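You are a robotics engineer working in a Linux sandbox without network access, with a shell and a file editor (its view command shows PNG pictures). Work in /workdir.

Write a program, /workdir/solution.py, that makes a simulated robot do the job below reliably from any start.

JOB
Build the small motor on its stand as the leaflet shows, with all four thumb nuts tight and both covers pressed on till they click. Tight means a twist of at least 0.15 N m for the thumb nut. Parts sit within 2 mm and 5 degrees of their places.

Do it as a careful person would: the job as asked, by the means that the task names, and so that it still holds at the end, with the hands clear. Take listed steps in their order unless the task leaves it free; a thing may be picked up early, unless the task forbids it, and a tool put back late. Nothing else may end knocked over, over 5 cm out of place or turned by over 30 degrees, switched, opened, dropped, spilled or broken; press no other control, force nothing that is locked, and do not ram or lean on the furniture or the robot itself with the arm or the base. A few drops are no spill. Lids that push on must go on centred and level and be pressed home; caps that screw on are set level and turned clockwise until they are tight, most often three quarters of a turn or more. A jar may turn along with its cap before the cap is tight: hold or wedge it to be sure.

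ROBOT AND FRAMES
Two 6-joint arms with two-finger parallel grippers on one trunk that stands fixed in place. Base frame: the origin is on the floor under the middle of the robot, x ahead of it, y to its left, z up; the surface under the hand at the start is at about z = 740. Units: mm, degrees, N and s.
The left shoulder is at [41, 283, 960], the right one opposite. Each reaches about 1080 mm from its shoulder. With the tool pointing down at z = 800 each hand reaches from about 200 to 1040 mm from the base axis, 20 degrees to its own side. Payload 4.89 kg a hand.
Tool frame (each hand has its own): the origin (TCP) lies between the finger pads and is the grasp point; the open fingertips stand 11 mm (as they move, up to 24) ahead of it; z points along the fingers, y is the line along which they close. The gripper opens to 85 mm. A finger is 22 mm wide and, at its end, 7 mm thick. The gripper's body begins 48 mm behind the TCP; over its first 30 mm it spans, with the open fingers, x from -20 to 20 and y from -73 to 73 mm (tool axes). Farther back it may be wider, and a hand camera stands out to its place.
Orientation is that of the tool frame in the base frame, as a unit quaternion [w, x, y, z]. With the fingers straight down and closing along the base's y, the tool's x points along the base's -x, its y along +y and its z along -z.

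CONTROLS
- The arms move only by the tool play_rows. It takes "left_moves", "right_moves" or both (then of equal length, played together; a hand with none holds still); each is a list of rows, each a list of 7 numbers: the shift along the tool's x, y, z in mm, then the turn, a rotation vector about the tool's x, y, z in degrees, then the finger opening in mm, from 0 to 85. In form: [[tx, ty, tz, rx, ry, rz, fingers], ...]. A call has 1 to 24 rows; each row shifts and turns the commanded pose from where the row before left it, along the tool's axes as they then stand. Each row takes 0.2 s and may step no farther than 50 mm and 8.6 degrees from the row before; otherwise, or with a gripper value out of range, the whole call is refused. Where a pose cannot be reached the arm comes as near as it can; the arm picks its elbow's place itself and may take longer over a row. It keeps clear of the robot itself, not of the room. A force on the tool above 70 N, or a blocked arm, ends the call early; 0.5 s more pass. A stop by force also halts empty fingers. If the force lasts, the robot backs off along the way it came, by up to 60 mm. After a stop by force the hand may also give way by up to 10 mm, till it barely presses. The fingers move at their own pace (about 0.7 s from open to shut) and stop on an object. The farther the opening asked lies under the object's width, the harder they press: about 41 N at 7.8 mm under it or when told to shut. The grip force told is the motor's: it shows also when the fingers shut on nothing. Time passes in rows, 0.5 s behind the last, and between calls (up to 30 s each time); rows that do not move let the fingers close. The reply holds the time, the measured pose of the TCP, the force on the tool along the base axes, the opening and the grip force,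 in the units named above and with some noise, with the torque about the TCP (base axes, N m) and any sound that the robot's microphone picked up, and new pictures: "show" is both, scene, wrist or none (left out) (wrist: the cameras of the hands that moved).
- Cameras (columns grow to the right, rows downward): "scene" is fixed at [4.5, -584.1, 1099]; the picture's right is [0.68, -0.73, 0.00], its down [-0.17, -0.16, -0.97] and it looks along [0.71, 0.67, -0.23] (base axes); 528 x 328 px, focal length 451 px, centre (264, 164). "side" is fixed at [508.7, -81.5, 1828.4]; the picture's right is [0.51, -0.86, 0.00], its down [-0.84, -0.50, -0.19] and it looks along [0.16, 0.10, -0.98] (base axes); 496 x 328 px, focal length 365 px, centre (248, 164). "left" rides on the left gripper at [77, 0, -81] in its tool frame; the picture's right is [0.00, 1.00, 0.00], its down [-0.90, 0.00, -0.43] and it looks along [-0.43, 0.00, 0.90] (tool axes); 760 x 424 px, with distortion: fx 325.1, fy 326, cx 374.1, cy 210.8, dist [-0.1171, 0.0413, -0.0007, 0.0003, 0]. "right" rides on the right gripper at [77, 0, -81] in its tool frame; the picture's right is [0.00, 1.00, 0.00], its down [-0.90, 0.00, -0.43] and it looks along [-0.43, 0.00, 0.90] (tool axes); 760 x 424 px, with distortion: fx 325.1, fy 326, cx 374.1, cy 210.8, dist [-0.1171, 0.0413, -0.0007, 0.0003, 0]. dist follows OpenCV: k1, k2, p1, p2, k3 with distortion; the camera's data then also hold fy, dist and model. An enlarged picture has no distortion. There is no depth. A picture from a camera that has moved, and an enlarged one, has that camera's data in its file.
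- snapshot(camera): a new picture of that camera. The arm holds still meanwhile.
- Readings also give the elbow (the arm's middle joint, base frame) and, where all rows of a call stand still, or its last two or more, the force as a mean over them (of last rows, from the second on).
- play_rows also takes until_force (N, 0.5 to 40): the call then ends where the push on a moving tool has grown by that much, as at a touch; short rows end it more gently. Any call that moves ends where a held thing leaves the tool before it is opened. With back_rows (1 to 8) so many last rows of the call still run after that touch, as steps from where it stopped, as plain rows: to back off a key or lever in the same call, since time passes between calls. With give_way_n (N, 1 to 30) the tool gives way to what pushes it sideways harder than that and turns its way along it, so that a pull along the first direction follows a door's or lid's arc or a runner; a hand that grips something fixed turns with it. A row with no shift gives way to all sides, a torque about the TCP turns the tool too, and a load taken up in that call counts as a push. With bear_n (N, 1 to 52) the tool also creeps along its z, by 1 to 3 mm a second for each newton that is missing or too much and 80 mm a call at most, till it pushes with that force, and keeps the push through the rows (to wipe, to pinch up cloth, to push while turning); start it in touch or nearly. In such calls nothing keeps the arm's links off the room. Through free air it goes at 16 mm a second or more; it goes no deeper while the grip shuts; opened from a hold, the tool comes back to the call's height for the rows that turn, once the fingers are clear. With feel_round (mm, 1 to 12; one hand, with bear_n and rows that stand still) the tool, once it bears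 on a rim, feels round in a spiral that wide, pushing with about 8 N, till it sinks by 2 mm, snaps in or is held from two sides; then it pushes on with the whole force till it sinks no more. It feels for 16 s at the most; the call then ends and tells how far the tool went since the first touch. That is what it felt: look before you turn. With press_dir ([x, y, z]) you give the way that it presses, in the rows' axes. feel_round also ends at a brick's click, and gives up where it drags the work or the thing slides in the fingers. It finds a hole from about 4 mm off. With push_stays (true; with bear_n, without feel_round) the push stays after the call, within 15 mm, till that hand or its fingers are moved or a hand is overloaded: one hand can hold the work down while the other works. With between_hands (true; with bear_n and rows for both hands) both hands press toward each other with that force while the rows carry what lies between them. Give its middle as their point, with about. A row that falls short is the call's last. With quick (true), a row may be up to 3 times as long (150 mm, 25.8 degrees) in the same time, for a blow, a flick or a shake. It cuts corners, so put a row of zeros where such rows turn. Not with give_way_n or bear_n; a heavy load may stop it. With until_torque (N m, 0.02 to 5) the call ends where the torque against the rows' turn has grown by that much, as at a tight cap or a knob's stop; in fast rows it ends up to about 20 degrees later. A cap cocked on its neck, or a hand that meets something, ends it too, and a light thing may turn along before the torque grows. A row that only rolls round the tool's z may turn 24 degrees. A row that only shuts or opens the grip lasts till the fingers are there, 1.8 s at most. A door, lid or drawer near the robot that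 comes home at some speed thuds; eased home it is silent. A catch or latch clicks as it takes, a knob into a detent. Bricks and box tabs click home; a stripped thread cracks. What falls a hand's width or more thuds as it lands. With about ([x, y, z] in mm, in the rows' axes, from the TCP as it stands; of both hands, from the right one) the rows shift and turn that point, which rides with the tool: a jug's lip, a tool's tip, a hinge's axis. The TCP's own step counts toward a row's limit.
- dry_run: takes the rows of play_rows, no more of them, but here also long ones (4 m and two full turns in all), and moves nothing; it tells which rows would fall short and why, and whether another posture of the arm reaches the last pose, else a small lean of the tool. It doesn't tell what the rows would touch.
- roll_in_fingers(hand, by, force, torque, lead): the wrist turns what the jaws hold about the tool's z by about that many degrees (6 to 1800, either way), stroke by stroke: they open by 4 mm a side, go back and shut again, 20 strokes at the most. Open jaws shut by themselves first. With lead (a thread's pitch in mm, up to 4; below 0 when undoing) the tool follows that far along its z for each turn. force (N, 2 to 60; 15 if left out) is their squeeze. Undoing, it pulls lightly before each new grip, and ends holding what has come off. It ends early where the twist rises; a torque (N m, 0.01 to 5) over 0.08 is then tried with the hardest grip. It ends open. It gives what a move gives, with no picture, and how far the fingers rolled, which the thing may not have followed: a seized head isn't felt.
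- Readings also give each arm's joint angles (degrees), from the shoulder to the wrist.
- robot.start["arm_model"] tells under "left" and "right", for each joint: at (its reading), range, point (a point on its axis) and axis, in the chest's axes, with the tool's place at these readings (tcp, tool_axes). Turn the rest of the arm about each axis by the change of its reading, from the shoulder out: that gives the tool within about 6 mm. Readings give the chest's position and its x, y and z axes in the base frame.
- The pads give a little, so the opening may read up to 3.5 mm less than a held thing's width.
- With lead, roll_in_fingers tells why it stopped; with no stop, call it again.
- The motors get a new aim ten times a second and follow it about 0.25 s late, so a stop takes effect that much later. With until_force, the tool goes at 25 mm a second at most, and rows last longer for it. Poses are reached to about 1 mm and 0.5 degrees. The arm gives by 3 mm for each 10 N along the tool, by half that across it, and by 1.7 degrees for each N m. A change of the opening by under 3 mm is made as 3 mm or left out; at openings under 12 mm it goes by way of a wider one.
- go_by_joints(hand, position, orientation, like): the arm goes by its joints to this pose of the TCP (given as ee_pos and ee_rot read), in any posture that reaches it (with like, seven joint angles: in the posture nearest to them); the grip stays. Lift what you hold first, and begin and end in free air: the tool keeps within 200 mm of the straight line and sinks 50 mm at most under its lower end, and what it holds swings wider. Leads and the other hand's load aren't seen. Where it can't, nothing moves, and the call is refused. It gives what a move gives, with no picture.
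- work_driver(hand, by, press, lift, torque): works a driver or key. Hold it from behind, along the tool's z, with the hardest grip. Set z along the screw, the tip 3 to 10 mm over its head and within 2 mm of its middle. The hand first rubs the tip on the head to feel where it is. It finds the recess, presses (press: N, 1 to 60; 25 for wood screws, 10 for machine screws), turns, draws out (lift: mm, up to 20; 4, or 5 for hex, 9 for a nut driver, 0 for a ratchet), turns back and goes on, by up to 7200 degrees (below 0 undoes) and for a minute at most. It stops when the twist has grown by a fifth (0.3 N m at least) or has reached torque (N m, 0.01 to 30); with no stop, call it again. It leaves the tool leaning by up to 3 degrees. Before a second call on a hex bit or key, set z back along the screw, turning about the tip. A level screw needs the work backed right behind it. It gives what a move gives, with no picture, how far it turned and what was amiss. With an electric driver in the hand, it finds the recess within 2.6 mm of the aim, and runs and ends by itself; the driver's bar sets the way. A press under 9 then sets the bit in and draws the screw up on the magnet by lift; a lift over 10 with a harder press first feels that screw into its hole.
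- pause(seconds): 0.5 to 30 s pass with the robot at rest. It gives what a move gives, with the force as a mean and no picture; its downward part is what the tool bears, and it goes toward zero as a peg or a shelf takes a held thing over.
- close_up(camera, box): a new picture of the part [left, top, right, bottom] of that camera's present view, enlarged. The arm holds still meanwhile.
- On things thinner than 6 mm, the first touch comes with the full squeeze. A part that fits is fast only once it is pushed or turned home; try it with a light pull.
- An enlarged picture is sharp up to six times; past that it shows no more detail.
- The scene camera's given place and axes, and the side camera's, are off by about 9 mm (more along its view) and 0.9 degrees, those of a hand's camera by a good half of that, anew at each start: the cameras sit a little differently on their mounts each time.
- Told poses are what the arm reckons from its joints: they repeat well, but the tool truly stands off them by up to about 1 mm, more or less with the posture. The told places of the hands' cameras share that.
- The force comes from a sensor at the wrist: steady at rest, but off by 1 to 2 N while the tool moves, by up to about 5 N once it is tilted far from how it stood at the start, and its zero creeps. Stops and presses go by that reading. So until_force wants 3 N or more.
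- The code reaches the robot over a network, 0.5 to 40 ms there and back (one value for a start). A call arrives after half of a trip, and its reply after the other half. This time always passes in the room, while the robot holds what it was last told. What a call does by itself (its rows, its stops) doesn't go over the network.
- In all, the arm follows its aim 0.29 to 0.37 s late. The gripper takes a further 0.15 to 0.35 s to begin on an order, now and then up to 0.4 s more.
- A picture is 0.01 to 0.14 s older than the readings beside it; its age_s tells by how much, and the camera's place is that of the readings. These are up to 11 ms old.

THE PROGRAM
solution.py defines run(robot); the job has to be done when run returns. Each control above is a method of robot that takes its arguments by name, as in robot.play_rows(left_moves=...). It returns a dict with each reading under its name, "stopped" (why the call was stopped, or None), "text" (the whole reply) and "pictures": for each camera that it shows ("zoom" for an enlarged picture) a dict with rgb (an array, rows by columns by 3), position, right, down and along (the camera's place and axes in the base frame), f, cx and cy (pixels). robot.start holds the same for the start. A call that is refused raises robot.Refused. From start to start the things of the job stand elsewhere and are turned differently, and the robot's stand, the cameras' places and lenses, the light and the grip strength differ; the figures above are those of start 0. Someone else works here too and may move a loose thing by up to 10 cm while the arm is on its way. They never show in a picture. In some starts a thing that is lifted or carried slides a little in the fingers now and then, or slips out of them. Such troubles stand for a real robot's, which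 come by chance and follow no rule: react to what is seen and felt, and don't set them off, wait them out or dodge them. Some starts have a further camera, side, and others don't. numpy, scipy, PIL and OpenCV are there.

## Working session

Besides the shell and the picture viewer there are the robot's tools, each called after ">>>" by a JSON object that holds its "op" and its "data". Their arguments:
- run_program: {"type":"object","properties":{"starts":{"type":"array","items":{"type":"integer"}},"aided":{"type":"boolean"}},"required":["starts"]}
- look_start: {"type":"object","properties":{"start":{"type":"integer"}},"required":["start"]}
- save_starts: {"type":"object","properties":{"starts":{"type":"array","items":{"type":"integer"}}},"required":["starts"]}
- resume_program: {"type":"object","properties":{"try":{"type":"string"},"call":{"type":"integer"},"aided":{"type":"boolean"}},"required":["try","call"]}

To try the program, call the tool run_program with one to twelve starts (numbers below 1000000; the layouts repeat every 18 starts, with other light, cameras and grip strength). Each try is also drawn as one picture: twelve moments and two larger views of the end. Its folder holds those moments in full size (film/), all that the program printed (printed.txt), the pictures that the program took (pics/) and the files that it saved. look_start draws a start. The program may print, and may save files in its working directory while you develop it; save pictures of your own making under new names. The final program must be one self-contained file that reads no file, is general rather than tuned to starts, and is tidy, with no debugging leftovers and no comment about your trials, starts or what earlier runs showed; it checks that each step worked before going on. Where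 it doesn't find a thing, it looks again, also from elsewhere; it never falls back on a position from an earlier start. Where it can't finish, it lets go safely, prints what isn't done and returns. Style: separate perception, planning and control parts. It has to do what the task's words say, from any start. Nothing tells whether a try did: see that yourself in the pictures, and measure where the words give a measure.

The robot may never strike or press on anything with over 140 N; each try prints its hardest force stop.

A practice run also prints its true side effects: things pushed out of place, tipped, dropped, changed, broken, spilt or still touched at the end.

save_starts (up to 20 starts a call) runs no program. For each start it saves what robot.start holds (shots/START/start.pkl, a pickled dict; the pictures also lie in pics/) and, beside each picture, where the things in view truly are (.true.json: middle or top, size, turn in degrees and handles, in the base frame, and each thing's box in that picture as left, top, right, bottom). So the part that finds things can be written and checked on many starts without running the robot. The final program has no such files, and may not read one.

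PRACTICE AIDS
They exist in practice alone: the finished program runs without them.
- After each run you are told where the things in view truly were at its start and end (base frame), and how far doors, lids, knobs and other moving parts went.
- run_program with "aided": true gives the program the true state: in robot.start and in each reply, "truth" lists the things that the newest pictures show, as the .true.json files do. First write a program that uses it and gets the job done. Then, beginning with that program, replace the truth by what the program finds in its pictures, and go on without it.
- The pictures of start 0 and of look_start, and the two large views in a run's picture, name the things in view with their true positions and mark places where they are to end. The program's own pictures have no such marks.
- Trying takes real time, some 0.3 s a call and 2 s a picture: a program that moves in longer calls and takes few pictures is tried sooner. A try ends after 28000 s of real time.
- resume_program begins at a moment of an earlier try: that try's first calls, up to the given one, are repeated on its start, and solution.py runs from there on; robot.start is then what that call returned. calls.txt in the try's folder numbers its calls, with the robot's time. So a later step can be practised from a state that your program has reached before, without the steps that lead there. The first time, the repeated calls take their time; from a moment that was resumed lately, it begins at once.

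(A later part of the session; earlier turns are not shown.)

>>> {"op": "run_program", "data": {"starts": [0,2,4,5,6,7,8,9,12,14,15,16]}}

```text
start 0: the program ran to its end; ended at 833 s after 575 calls; force stops 0; side effects: none; picture: runs/020_start0/film.png
truly, at the start (base frame, mm): ball bearing middle [567.0, -41.0, 745.0], turned 26.0 degrees; finned stator middle [737.0, 394.0, 772.0], turned -17.0 degrees; motor rotor middle [570.0, 223.0, 806.0], turned -127.0 degrees; ball bearing middle [582.0, 116.0, 745.0], turned -163.0 degrees; rear end shield middle [839.0, -100.0, 751.0], turned -90.0 degrees; spacer sleeve middle [808.0, -314.0, 746.0], turned 121.0 degrees; spacer sleeve middle [862.0, 113.0, 746.0], turned -128.0 degrees; spacer sleeve middle [885.0, 56.0, 746.0], turned 59.0 degrees; spacer sleeve middle [533.0, 57.0, 746.0], turned 161.0 degrees; encoder wheel middle [682.0, -260.0, 747.0], turned -139.0 degrees; run capacitor middle [727.0, 309.0, 753.0], turned -89.0 degrees; terminal block middle [700.0, 269.0, 752.0], turned -19.0 degrees; thumb nut middle [644.0, -133.0, 745.0], turned 153.0 degrees; thumb nut middle [644.0, -86.0, 745.0], turned 78.0 degrees; thumb nut middle [630.0, -176.0, 745.0], turned -109.0 degrees; thumb nut middle [731.0, -155.0, 745.0], turned -176.0 degrees
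truly, at the end (base frame, mm): 
['capacitor: no hand can take it', "the encoder cover isn't to be found"]

start 2: the program ran to its end; ended at 771 s after 584 calls; force stops 1, the hardest at 70 N; side effects: none; picture: runs/020_start2/film.png
truly, at the start (base frame, mm): ball bearing middle [819.0, 266.0, 745.0], turned -38.0 degrees; finned stator middle [838.0, 522.0, 772.0], turned -169.0 degrees; motor rotor middle [603.0, 514.0, 806.0], turned 69.0 degrees; ball bearing middle [546.0, 109.0, 745.0], turned 123.0 degrees; rear end shield middle [616.0, -149.0, 751.0], turned -117.0 degrees; spacer sleeve middle [646.0, 266.0, 746.0], turned 138.0 degrees; spacer sleeve middle [624.0, -353.0, 746.0], turned 73.0 degrees; spacer sleeve middle [728.0, -276.0, 746.0], turned -150.0 degrees; spacer sleeve middle [924.0, -53.0, 746.0], turned 132.0 degrees; encoder wheel middle [572.0, 36.0, 747.0], turned 94.0 degrees; run capacitor middle [878.0, 391.0, 753.0], turned 130.0 degrees; terminal block middle [686.0, 314.0, 752.0], turned 20.0 degrees; thumb nut middle [866.0, 125.0, 745.0], turned -172.0 degrees; thumb nut middle [752.0, -39.0, 745.0], turned -84.0 degrees; thumb nut middle [793.0, 33.0, 745.0], turned 53.0 degrees; thumb nut middle [662.0, 33.0, 745.0], turned -105.0 degrees
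truly, at the end (base frame, mm): ball bearing middle [750.0, 150.0, 854.0], turned 36.0 degrees; finned stator middle [750.0, 150.0, 816.0], turned -162.0 degrees; motor rotor middle [750.0, 149.0, 820.0], turned 69.0 degrees; ball bearing middle [750.0, 149.0, 789.0], turned 122.0 degrees; rear end shield middle [750.0, 150.0, 856.0], turned -90.0 degrees; spacer sleeve middle [785.0, 185.0, 862.0], turned 135.0 degrees; spacer sleeve middle [715.0, 115.0, 862.0], turned 73.0 degrees; spacer sleeve middle [785.0, 115.0, 862.0], turned -150.0 degrees; spacer sleeve middle [715.0, 185.0, 862.0], turned 89.0 degrees; encoder wheel middle [750.0, 150.0, 876.0], turned 94.0 degrees; run capacitor middle [678.0, 161.0, 794.0], turned -90.0 degrees; terminal block middle [678.0, 135.0, 793.0], turned 91.0 degrees; thumb nut middle [785.0, 115.0, 878.0], turned 129.0 degrees; thumb nut middle [785.0, 185.0, 878.0], turned -70.0 degrees; thumb nut middle [951.0, -10.0, 751.0], turned 119.0 degrees; thumb nut middle [715.0, 115.0, 878.0], turned -151.0 degrees
["the thumb nut isn't to be found"]

start 4: the program ran to its end; ended at 682 s after 527 calls; force stops 0; side effects: none; picture: runs/020_start4/film.png
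truly, at the start (base frame, mm): ball bearing middle [968.0, 35.0, 745.0], turned 96.0 degrees; finned stator middle [885.0, 382.0, 772.0], turned 32.0 degrees; motor rotor middle [764.0, 395.0, 806.0], turned 180.0 degrees; ball bearing middle [967.0, 250.0, 745.0], turned 27.0 degrees; rear end shield middle [912.0, -148.0, 751.0], turned 22.0 degrees; spacer sleeve middle [736.0, -385.0, 746.0], turned -54.0 degrees; spacer sleeve middle [630.0, -294.0, 746.0], turned -35.0 degrees; spacer sleeve middle [816.0, -375.0, 746.0], turned -122.0 degrees; spacer sleeve middle [665.0, -151.0, 746.0], turned -9.0 degrees; encoder wheel middle [917.0, -345.0, 747.0], turned -151.0 degrees; run capacitor middle [785.0, 194.0, 753.0], turned 138.0 degrees; terminal block middle [652.0, 115.0, 752.0], turned -108.0 degrees; thumb nut middle [683.0, 21.0, 745.0], turned 2.0 degrees; thumb nut middle [809.0, -230.0, 745.0], turned -13.0 degrees; thumb nut middle [885.0, -238.0, 745.0], turned -9.0 degrees; thumb nut middle [711.0, -108.0, 745.0], turned 72.0 degrees
truly, at the end (base frame, mm): ball bearing middle [850.0, 0.0, 854.0], turned 112.0 degrees; finned stator middle [851.0, 0.0, 816.0], turned 17.0 degrees; motor rotor middle [850.0, 0.0, 820.0], turned 165.0 degrees; ball bearing middle [850.0, 0.0, 789.0], turned 0.0 degrees; rear end shield middle [850.0, -1.0, 856.0], turned 0.0 degrees; spacer sleeve middle [885.0, -36.0, 862.0], turned -53.0 degrees; spacer sleeve middle [815.0, -35.0, 862.0], turned -35.0 degrees; spacer sleeve middle [815.0, 35.0, 862.0], turned -123.0 degrees; spacer sleeve middle [885.0, 34.0, 862.0], turned -9.0 degrees; encoder wheel middle [850.0, 0.0, 876.0], turned -151.0 degrees; run capacitor middle [778.0, 12.0, 794.0], turned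 -91.0 degrees; terminal block middle [778.0, -14.0, 793.0], turned -90.0 degrees; thumb nut middle [885.0, 35.0, 878.0], turned 2.0 degrees; thumb nut middle [815.0, -35.0, 878.0], turned 2.0 degrees; thumb nut middle [885.0, -35.0, 878.0], turned -9.0 degrees; thumb nut middle [815.0, 35.0, 878.0], turned -3.0 degrees
[]

start 5: the program ran to its end; ended at 683 s after 544 calls; force stops 0; side effects: none; picture: runs/020_start5/film.png
truly, at the start (base frame, mm): ball bearing middle [779.0, 327.0, 745.0], turned 71.0 degrees; finned stator middle [853.0, 475.0, 772.0], turned -99.0 degrees; motor rotor middle [688.0, 282.0, 806.0], turned 162.0 degrees; ball bearing middle [626.0, 221.0, 745.0], turned -20.0 degrees; rear end shield middle [883.0, -153.0, 751.0], turned 84.0 degrees; spacer sleeve middle [936.0, 32.0, 746.0], turned -161.0 degrees; spacer sleeve middle [833.0, 188.0, 746.0], turned -52.0 degrees; spacer sleeve middle [691.0, -198.0, 746.0], turned -78.0 degrees; encoder wheel middle [619.0, -293.0, 747.0], turned 15.0 degrees; run capacitor middle [744.0, 269.0, 753.0], turned -108.0 degrees; terminal block middle [629.0, 51.0, 752.0], turned -160.0 degrees; thumb nut middle [647.0, -86.0, 745.0], turned -25.0 degrees; thumb nut middle [720.0, -274.0, 745.0], turned 158.0 degrees; thumb nut middle [720.0, -112.0, 745.0], turned 44.0 degrees; thumb nut middle [703.0, -45.0, 745.0], turned 108.0 degrees; encoder cover middle [617.0, -14.0, 758.0], turned -17.0 degrees
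truly, at the end (base frame, mm): ball bearing middle [800.0, 99.0, 854.0], turned 70.0 degrees; finned stator middle [800.0, 100.0, 816.0], turned -99.0 degrees; motor rotor middle [800.0, 99.0, 820.0], turned 162.0 degrees; ball bearing middle [800.0, 99.0, 789.0], turned -22.0 degrees; rear end shield middle [800.0, 100.0, 856.0], turned 90.0 degrees; spacer sleeve middle [835.0, 64.0, 862.0], turned 153.0 degrees; spacer sleeve middle [766.0, 135.0, 862.0], turned -5.0 degrees; spacer sleeve middle [765.0, 65.0, 862.0], turned -33.0 degrees; spacer sleeve middle [836.0, 134.0, 862.0], turned -79.0 degrees; encoder wheel middle [800.0, 99.0, 876.0], turned 15.0 degrees; run capacitor middle [728.0, 112.0, 794.0], turned -90.0 degrees; thumb nut middle [835.0, 64.0, 878.0], turned -11.0 degrees; thumb nut middle [765.0, 135.0, 878.0], turned 158.0 degrees; thumb nut middle [765.0, 65.0, 878.0], turned 59.0 degrees; thumb nut middle [835.0, 134.0, 878.0], turned 122.0 degrees; encoder cover middle [800.0, 100.0, 874.0], turned -17.0 degrees
[]

start 6: the program ran to its end; ended at 675 s after 542 calls; force stops 0; side effects: none; picture: runs/020_start6/film.png
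truly, at the start (base frame, mm): ball bearing middle [656.0, 302.0, 745.0], turned 132.0 degrees; finned stator middle [734.0, 471.0, 772.0], turned -85.0 degrees; motor rotor middle [988.0, 275.0, 806.0], turned -119.0 degrees; ball bearing middle [853.0, 440.0, 745.0], turned 44.0 degrees; rear end shield middle [997.0, 12.0, 751.0], turned 53.0 degrees; spacer sleeve middle [843.0, -20.0, 746.0], turned -117.0 degrees; spacer sleeve middle [847.0, 85.0, 746.0], turned 3.0 degrees; spacer sleeve middle [641.0, 90.0, 746.0], turned -87.0 degrees; spacer sleeve middle [979.0, 199.0, 746.0], turned -170.0 degrees; encoder wheel middle [736.0, 70.0, 747.0], turned -38.0 degrees; run capacitor middle [834.0, 359.0, 753.0], turned 87.0 degrees; terminal block middle [660.0, 175.0, 752.0], turned 59.0 degrees; thumb nut middle [729.0, -192.0, 745.0], turned -20.0 degrees; thumb nut middle [824.0, 33.0, 745.0], turned 155.0 degrees; thumb nut middle [644.0, -119.0, 745.0], turned 30.0 degrees; thumb nut middle [760.0, 17.0, 745.0], turned 176.0 degrees
truly, at the end (base frame, mm): ball bearing middle [850.0, 200.0, 789.0], turned 135.0 degrees; finned stator middle [850.0, 200.0, 816.0], turned -85.0 degrees; motor rotor middle [850.0, 200.0, 820.0], turned -120.0 degrees; ball bearing middle [850.0, 200.0, 854.0], turned 44.0 degrees; rear end shield middle [850.0, 200.0, 856.0], turned 0.0 degrees; spacer sleeve middle [884.0, 165.0, 862.0], turned -73.0 degrees; spacer sleeve middle [815.0, 165.0, 862.0], turned -43.0 degrees; spacer sleeve middle [885.0, 235.0, 862.0], turned -88.0 degrees; spacer sleeve middle [815.0, 235.0, 862.0], turned -171.0 degrees; encoder wheel middle [850.0, 200.0, 876.0], turned -39.0 degrees; run capacitor middle [778.0, 212.0, 794.0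], turned 90.0 degrees; terminal block middle [778.0, 186.0, 793.0], turned 90.0 degrees; thumb nut middle [815.0, 235.0, 878.0], turned -20.0 degrees; thumb nut middle [815.0, 165.0, 878.0], turned 169.0 degrees; thumb nut middle [885.0, 235.0, 878.0], turned 45.0 degrees; thumb nut middle [885.0, 165.0, 878.0], turned -155.0 degrees
[]

start 7: the program ran to its end; ended at 676 s after 550 calls; force stops 0; side effects: none; picture: runs/020_start7/film.png
truly, at the start (base frame, mm): ball bearing middle [650.0, 569.0, 745.0], turned 162.0 degrees; finned stator middle [798.0, 486.0, 772.0], turned 84.0 degrees; motor rotor middle [752.0, 287.0, 806.0], turned 169.0 degrees; ball bearing middle [652.0, -46.0, 745.0], turned 84.0 degrees; rear end shield middle [777.0, -49.0, 751.0], turned -143.0 degrees; spacer sleeve middle [575.0, -208.0, 746.0], turned -83.0 degrees; spacer sleeve middle [626.0, -242.0, 746.0], turned 2.0 degrees; spacer sleeve middle [937.0, -82.0, 746.0], turned -80.0 degrees; spacer sleeve middle [832.0, 46.0, 746.0], turned -84.0 degrees; encoder wheel middle [559.0, 77.0, 747.0], turned -28.0 degrees; run capacitor middle [580.0, 327.0, 753.0], turned -151.0 degrees; terminal block middle [637.0, 342.0, 752.0], turned 89.0 degrees; thumb nut middle [685.0, -91.0, 745.0], turned -78.0 degrees; thumb nut middle [580.0, -38.0, 745.0], turned 31.0 degrees; thumb nut middle [576.0, 138.0, 745.0], turned -151.0 degrees; thumb nut middle [831.0, -177.0, 745.0], turned 67.0 degrees
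truly, at the end (base frame, mm): ball bearing middle [750.0, 150.0, 789.0], turned 159.0 degrees; finned stator middle [750.0, 150.0, 816.0], turned 84.0 degrees; motor rotor middle [750.0, 150.0, 820.0], turned 169.0 degrees; ball bearing middle [750.0, 150.0, 854.0], turned 115.0 degrees; rear end shield middle [750.0, 150.0, 856.0], turned 180.0 degrees; spacer sleeve middle [785.0, 185.0, 862.0], turned -83.0 degrees; spacer sleeve middle [716.0, 115.0, 862.0], turned -12.0 degrees; spacer sleeve middle [715.0, 185.0, 862.0], turned -126.0 degrees; spacer sleeve middle [785.0, 116.0, 862.0], turned -69.0 degrees; encoder wheel middle [750.0, 150.0, 876.0], turned -29.0 degrees; run capacitor middle [678.0, 161.0, 794.0], turned 90.0 degrees; terminal block middle [678.0, 135.0, 793.0], turned 90.0 degrees; thumb nut middle [715.0, 115.0, 878.0], turned -63.0 degrees; thumb nut middle [785.0, 185.0, 878.0], turned 46.0 degrees; thumb nut middle [785.0, 115.0, 878.0], turned 164.0 degrees; thumb nut middle [715.0, 185.0, 878.0], turned 52.0 degrees
[]

start 8: the program ran to its end; ended at 873 s after 659 calls; force stops 0; side effects: none; picture: runs/020_start8/film.png
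truly, at the start (base frame, mm): ball bearing middle [976.0, 85.0, 745.0], turned -103.0 degrees; finned stator middle [687.0, 132.0, 772.0], turned -163.0 degrees; motor rotor middle [969.0, 181.0, 806.0], turned 140.0 degrees; ball bearing middle [809.0, -27.0, 745.0], turned 147.0 degrees; rear end shield middle [905.0, -90.0, 751.0], turned -95.0 degrees; spacer sleeve middle [976.0, -110.0, 746.0], turned -152.0 degrees; spacer sleeve middle [858.0, 233.0, 746.0], turned -180.0 degrees; spacer sleeve middle [739.0, -15.0, 746.0], turned 48.0 degrees; spacer sleeve middle [679.0, 42.0, 746.0], turned -171.0 degrees; encoder wheel middle [784.0, -216.0, 747.0], turned -95.0 degrees; run capacitor middle [813.0, 249.0, 753.0], turned -175.0 degrees; terminal block middle [733.0, 349.0, 752.0], turned 176.0 degrees; thumb nut middle [861.0, -173.0, 745.0], turned 94.0 degrees; thumb nut middle [778.0, -117.0, 745.0], turned 135.0 degrees; thumb nut middle [994.0, 32.0, 745.0], turned -132.0 degrees; thumb nut middle [820.0, -334.0, 745.0], turned -83.0 degrees
truly, at the end (base frame, mm): ball bearing middle [850.0, 100.0, 854.0], turned -59.0 degrees; finned stator middle [850.0, 101.0, 816.0], turned -163.0 degrees; motor rotor middle [850.0, 100.0, 820.0], turned 141.0 degrees; ball bearing middle [850.0, 100.0, 789.0], turned 149.0 degrees; rear end shield middle [850.0, 100.0, 856.0], turned -90.0 degrees; spacer sleeve middle [815.0, 135.0, 862.0], turned -133.0 degrees; spacer sleeve middle [815.0, 65.0, 862.0], turned -180.0 degrees; spacer sleeve middle [885.0, 65.0, 862.0], turned 47.0 degrees; spacer sleeve middle [885.0, 135.0, 862.0], turned 172.0 degrees; encoder wheel middle [850.0, 100.0, 876.0], turned -80.0 degrees; run capacitor middle [778.0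, 112.0, 794.0], turned -89.0 degrees; terminal block middle [778.0, 86.0, 793.0], turned -90.0 degrees; thumb nut middle [870.0, 31.0, 755.0], turned 96.0 degrees; thumb nut middle [885.0, 135.0, 878.0], turned -165.0 degrees; thumb nut middle [881.0, 65.0, 881.0], turned -140.0 degrees; thumb nut middle [815.0, 65.0, 878.0], turned -68.0 degrees
["the thumb nut isn't to be found"]

start 9: the program ran to its end; ended at 703 s after 564 calls; force stops 0; side effects: none; picture: runs/020_start9/film.png
truly, at the start (base frame, mm): ball bearing middle [732.0, 369.0, 745.0], turned -41.0 degrees; finned stator middle [945.0, 408.0, 772.0], turned -23.0 degrees; motor rotor middle [795.0, 359.0, 806.0], turned 165.0 degrees; ball bearing middle [905.0, 215.0, 745.0], turned -58.0 degrees; rear end shield middle [957.0, -241.0, 751.0], turned 105.0 degrees; spacer sleeve middle [981.0, 80.0, 746.0], turned 97.0 degrees; spacer sleeve middle [695.0, -182.0, 746.0], turned -178.0 degrees; spacer sleeve middle [665.0, -10.0, 746.0], turned 45.0 degrees; spacer sleeve middle [617.0, 112.0, 746.0], turned 131.0 degrees; encoder wheel middle [717.0, -50.0, 747.0], turned -61.0 degrees; run capacitor middle [780.0, 436.0, 753.0], turned -178.0 degrees; terminal block middle [754.0, 269.0, 752.0], turned 131.0 degrees; thumb nut middle [676.0, 255.0, 745.0], turned 160.0 degrees; thumb nut middle [769.0, -142.0, 745.0], turned -129.0 degrees; thumb nut middle [947.0, 8.0, 745.0], turned 153.0 degrees; thumb nut middle [792.0, -191.0, 745.0], turned 133.0 degrees
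truly, at the end (base frame, mm): ball bearing middle [800.0, 100.0, 854.0], turned -42.0 degrees; finned stator middle [800.0, 100.0, 816.0], turned -23.0 degrees; motor rotor middle [800.0, 100.0, 820.0], turned 165.0 degrees; ball bearing middle [800.0, 100.0, 789.0], turned -13.0 degrees; rear end shield middle [801.0, 100.0, 856.0], turned 90.0 degrees; spacer sleeve middle [765.0, 135.0, 862.0], turned 93.0 degrees; spacer sleeve middle [765.0, 65.0, 862.0], turned -178.0 degrees; spacer sleeve middle [835.0, 65.0, 862.0], turned 15.0 degrees; spacer sleeve middle [835.0, 135.0, 862.0], turned 135.0 degrees; encoder wheel middle [800.0, 100.0, 876.0], turned -60.0 degrees; run capacitor middle [728.0, 111.0, 794.0], turned -89.0 degrees; terminal block middle [728.0, 85.0, 793.0], turned 90.0 degrees; thumb nut middle [835.0, 135.0, 878.0], turned 174.0 degrees; thumb nut middle [765.0, 64.0, 878.0], turned -83.0 degrees; thumb nut middle [765.0, 134.0, 878.0], turned 138.0 degrees; thumb nut middle [835.0, 65.0, 878.0], turned 133.0 degrees
[]

start 12: the program ran to its end; ended at 702 s after 536 calls; force stops 0; side effects: none; picture: runs/020_start12/film.png
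truly, at the start (base frame, mm): ball bearing middle [769.0, 322.0, 745.0], turned 76.0 degrees; finned stator middle [1014.0, 491.0, 772.0], turned -93.0 degrees; motor rotor middle [857.0, 339.0, 806.0], turned 130.0 degrees; ball bearing middle [1006.0, 395.0, 745.0], turned 77.0 degrees; rear end shield middle [709.0, -177.0, 751.0], turned 105.0 degrees; spacer sleeve middle [653.0, 133.0, 746.0], turned 27.0 degrees; spacer sleeve middle [958.0, 254.0, 746.0], turned -75.0 degrees; spacer sleeve middle [670.0, 99.0, 746.0], turned 121.0 degrees; spacer sleeve middle [839.0, 109.0, 746.0], turned -88.0 degrees; encoder wheel middle [939.0, 71.0, 747.0], turned -120.0 degrees; run capacitor middle [811.0, 593.0, 753.0], turned 0.0 degrees; terminal block middle [681.0, 324.0, 752.0], turned 35.0 degrees; thumb nut middle [996.0, 144.0, 745.0], turned 171.0 degrees; thumb nut middle [835.0, -67.0, 745.0], turned 67.0 degrees; thumb nut middle [831.0, 51.0, 745.0], turned -100.0 degrees; thumb nut middle [780.0, 82.0, 745.0], turned 152.0 degrees
truly, at the end (base frame, mm): ball bearing middle [850.0, 200.0, 789.0], turned 19.0 degrees; finned stator middle [850.0, 201.0, 816.0], turned -92.0 degrees; motor rotor middle [850.0, 200.0, 820.0], turned 130.0 degrees; ball bearing middle [850.0, 200.0, 854.0], turned 76.0 degrees; rear end shield middle [850.0, 200.0, 856.0], turned 90.0 degrees; spacer sleeve middle [884.0, 235.0, 862.0], turned 87.0 degrees; spacer sleeve middle [885.0, 165.0, 862.0], turned -46.0 degrees; spacer sleeve middle [815.0, 235.0, 862.0], turned 135.0 degrees; encoder wheel middle [850.0, 200.0, 876.0], turned -122.0 degrees; run capacitor middle [778.0, 211.0, 794.0], turned -90.0 degrees; terminal block middle [778.0, 186.0, 793.0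], turned 90.0 degrees; thumb nut middle [815.0, 235.0, 878.0], turned -144.0 degrees; thumb nut middle [885.0, 165.0, 878.0], turned 66.0 degrees; thumb nut middle [885.0, 235.0, 878.0], turned -85.0 degrees; thumb nut middle [815.0, 165.0, 878.0], turned -133.0 degrees; encoder cover middle [850.0, 200.0, 874.0], turned 24.0 degrees
["the terminal box lid isn't to be found"]

start 14: the program ran to its end; ended at 691 s after 545 calls; force stops 0; side effects: none; picture: runs/020_start14/film.png
truly, at the start (base frame, mm): ball bearing middle [541.0, 432.0, 745.0], turned 6.0 degrees; finned stator middle [876.0, 237.0, 772.0], turned 97.0 degrees; motor rotor middle [710.0, 245.0, 806.0], turned -162.0 degrees; ball bearing middle [558.0, 255.0, 745.0], turned 177.0 degrees; rear end shield middle [833.0, -73.0, 751.0], turned 38.0 degrees; spacer sleeve middle [714.0, -295.0, 746.0], turned -126.0 degrees; spacer sleeve middle [677.0, -228.0, 746.0], turned 158.0 degrees; spacer sleeve middle [535.0, -39.0, 746.0], turned 18.0 degrees; spacer sleeve middle [726.0, 50.0, 746.0], turned -79.0 degrees; encoder wheel middle [864.0, 143.0, 747.0], turned 161.0 degrees; run capacitor middle [626.0, 504.0, 753.0], turned -81.0 degrees; terminal block middle [743.0, 396.0, 752.0], turned -135.0 degrees; thumb nut middle [622.0, 285.0, 745.0], turned 31.0 degrees; thumb nut middle [649.0, -172.0, 745.0], turned 123.0 degrees; thumb nut middle [655.0, -47.0, 745.0], turned -41.0 degrees; thumb nut middle [700.0, -54.0, 745.0], turned -152.0 degrees
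truly, at the end (base frame, mm): ball bearing middle [750.0, 150.0, 789.0], turned 4.0 degrees; finned stator middle [750.0, 150.0, 816.0], turned 97.0 degrees; motor rotor middle [750.0, 149.0, 820.0], turned -163.0 degrees; ball bearing middle [750.0, 150.0, 854.0], turned 177.0 degrees; rear end shield middle [750.0, 149.0, 856.0], turned -1.0 degrees; spacer sleeve middle [715.0, 115.0, 862.0], turned -127.0 degrees; spacer sleeve middle [785.0, 114.0, 862.0], turned 158.0 degrees; spacer sleeve middle [785.0, 184.0, 862.0], turned 17.0 degrees; spacer sleeve middle [715.0, 185.0, 862.0], turned 145.0 degrees; encoder wheel middle [750.0, 150.0, 876.0], turned 99.0 degrees; run capacitor middle [678.0, 162.0, 794.0], turned -90.0 degrees; terminal block middle [678.0, 136.0, 793.0], turned -91.0 degrees; thumb nut middle [785.0, 185.0, 878.0], turned 44.0 degrees; thumb nut middle [785.0, 115.0, 878.0], turned 107.0 degrees; thumb nut middle [715.0, 185.0, 878.0], turned -26.0 degrees; thumb nut middle [715.0, 115.0, 878.0], turned -138.0 degrees
[]

start 15: the program ran to its end; ended at 679 s after 540 calls; force stops 0; side effects: none; picture: runs/020_start15/film.png
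truly, at the start (base frame, mm): ball bearing middle [973.0, 55.0, 745.0], turned 12.0 degrees; finned stator middle [841.0, 407.0, 772.0], turned -179.0 degrees; motor rotor middle [773.0, 114.0, 806.0], turned 167.0 degrees; ball bearing middle [703.0, 114.0, 745.0], turned -19.0 degrees; rear end shield middle [730.0, -230.0, 751.0], turned 158.0 degrees; spacer sleeve middle [649.0, 97.0, 746.0], turned -29.0 degrees; spacer sleeve middle [895.0, -302.0, 746.0], turned -169.0 degrees; spacer sleeve middle [697.0, -38.0, 746.0], turned 123.0 degrees; spacer sleeve middle [951.0, -234.0, 746.0], turned 131.0 degrees; encoder wheel middle [731.0, -326.0, 747.0], turned -146.0 degrees; run capacitor middle [732.0, 178.0, 753.0], turned 128.0 degrees; terminal block middle [801.0, 289.0, 752.0], turned -60.0 degrees; thumb nut middle [890.0, -172.0, 745.0], turned 66.0 degrees; thumb nut middle [815.0, -484.0, 745.0], turned 70.0 degrees; thumb nut middle [994.0, -187.0, 745.0], turned -156.0 degrees; thumb nut middle [903.0, -380.0, 745.0], turned 2.0 degrees
truly, at the end (base frame, mm): ball bearing middle [850.0, -1.0, 854.0], turned 13.0 degrees; finned stator middle [850.0, 0.0, 816.0], turned -179.0 degrees; motor rotor middle [850.0, -1.0, 820.0], turned 152.0 degrees; ball bearing middle [850.0, -1.0, 789.0], turned -21.0 degrees; rear end shield middle [850.0, -1.0, 856.0], turned -180.0 degrees; spacer sleeve middle [885.0, 35.0, 862.0], turned -29.0 degrees; spacer sleeve middle [815.0, -36.0, 862.0], turned -170.0 degrees; spacer sleeve middle [815.0, 34.0, 862.0], turned 107.0 degrees; spacer sleeve middle [885.0, -36.0, 862.0], turned 132.0 degrees; encoder wheel middle [850.0, -1.0, 876.0], turned -147.0 degrees; run capacitor middle [778.0, 11.0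, 794.0], turned 89.0 degrees; terminal block middle [778.0, -15.0, 793.0], turned -90.0 degrees; thumb nut middle [885.0, -36.0, 878.0], turned 65.0 degrees; thumb nut middle [885.0, 34.0, 878.0], turned 70.0 degrees; thumb nut middle [815.0, 35.0, 878.0], turned -154.0 degrees; thumb nut middle [815.0, -35.0, 878.0], turned 16.0 degrees
[]

start 16: the program ran to its end; ended at 754 s after 590 calls; force stops 0; side effects: none; picture: runs/020_start16/film.png
truly, at the start (base frame, mm): ball bearing middle [1029.0, 237.0, 745.0], turned 148.0 degrees; finned stator middle [627.0, 81.0, 772.0], turned 53.0 degrees; motor rotor middle [850.0, 311.0, 806.0], turned -47.0 degrees; ball bearing middle [714.0, 215.0, 745.0], turned -115.0 degrees; rear end shield middle [822.0, -235.0, 751.0], turned -81.0 degrees; spacer sleeve middle [976.0, -14.0, 746.0], turned 152.0 degrees; spacer sleeve middle [898.0, 135.0, 746.0], turned 166.0 degrees; spacer sleeve middle [905.0, -168.0, 746.0], turned -5.0 degrees; encoder wheel middle [676.0, -344.0, 747.0], turned -149.0 degrees; run capacitor middle [682.0, 333.0, 753.0], turned -4.0 degrees; terminal block middle [778.0, 203.0, 752.0], turned 52.0 degrees; thumb nut middle [774.0, -153.0, 745.0], turned -119.0 degrees; thumb nut middle [956.0, -219.0, 745.0], turned -92.0 degrees; thumb nut middle [729.0, -335.0, 745.0], turned 84.0 degrees; thumb nut middle [739.0, -215.0, 745.0], turned 23.0 degrees; encoder cover middle [1020.0, -328.0, 758.0], turned 115.0 degrees
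truly, at the end (base frame, mm): ball bearing middle [850.0, 51.0, 854.0], turned 134.0 degrees; finned stator middle [849.0, 50.0, 816.0], turned 53.0 degrees; motor rotor middle [850.0, 51.0, 820.0], turned -47.0 degrees; ball bearing middle [850.0, 51.0, 789.0], turned -112.0 degrees; rear end shield middle [850.0, 50.0, 856.0], turned -90.0 degrees; spacer sleeve middle [885.0, 85.0, 862.0], turned -2.0 degrees; spacer sleeve middle [885.0, 15.0, 862.0], turned 87.0 degrees; spacer sleeve middle [815.0, 85.0, 862.0], turned -147.0 degrees; spacer sleeve middle [815.0, 15.0, 862.0], turned -2.0 degrees; encoder wheel middle [850.0, 51.0, 876.0], turned -150.0 degrees; run capacitor middle [778.0, 62.0, 794.0], turned -90.0 degrees; terminal block middle [778.0, 35.0, 793.0], turned 90.0 degrees; thumb nut middle [885.0, 85.0, 878.0], turned -120.0 degrees; thumb nut middle [815.0, 85.0, 878.0], turned -92.0 degrees; thumb nut middle [815.0, 15.0, 878.0], turned 100.0 degrees; thumb nut middle [885.0, 15.0, 878.0], turned 54.0 degrees
["the terminal box lid isn't to be found"]
```

```bash
cd /workdir; ls; wc -l dev/src/*; ls runs | tail -20
```

```text
dev
pics
runs
shots
solution.py
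start0
v
  204 dev/src/10_geometry.py
  167 dev/src/20_models.py
  224 dev/src/30_vision.py
  256 dev/src/35_detect.py
  308 dev/src/40_planning.py
  216 dev/src/50_control.py
  464 dev/src/60_job.py
 1839 total
016_start1
016_start10
016_start13
016_start3
016_start5
017_start10
018_start10
019_start10
020_start0
020_start12
020_start14
020_start15
020_start16
020_start2
020_start4
020_start5
020_start6
020_start7
020_start8
020_start9
```

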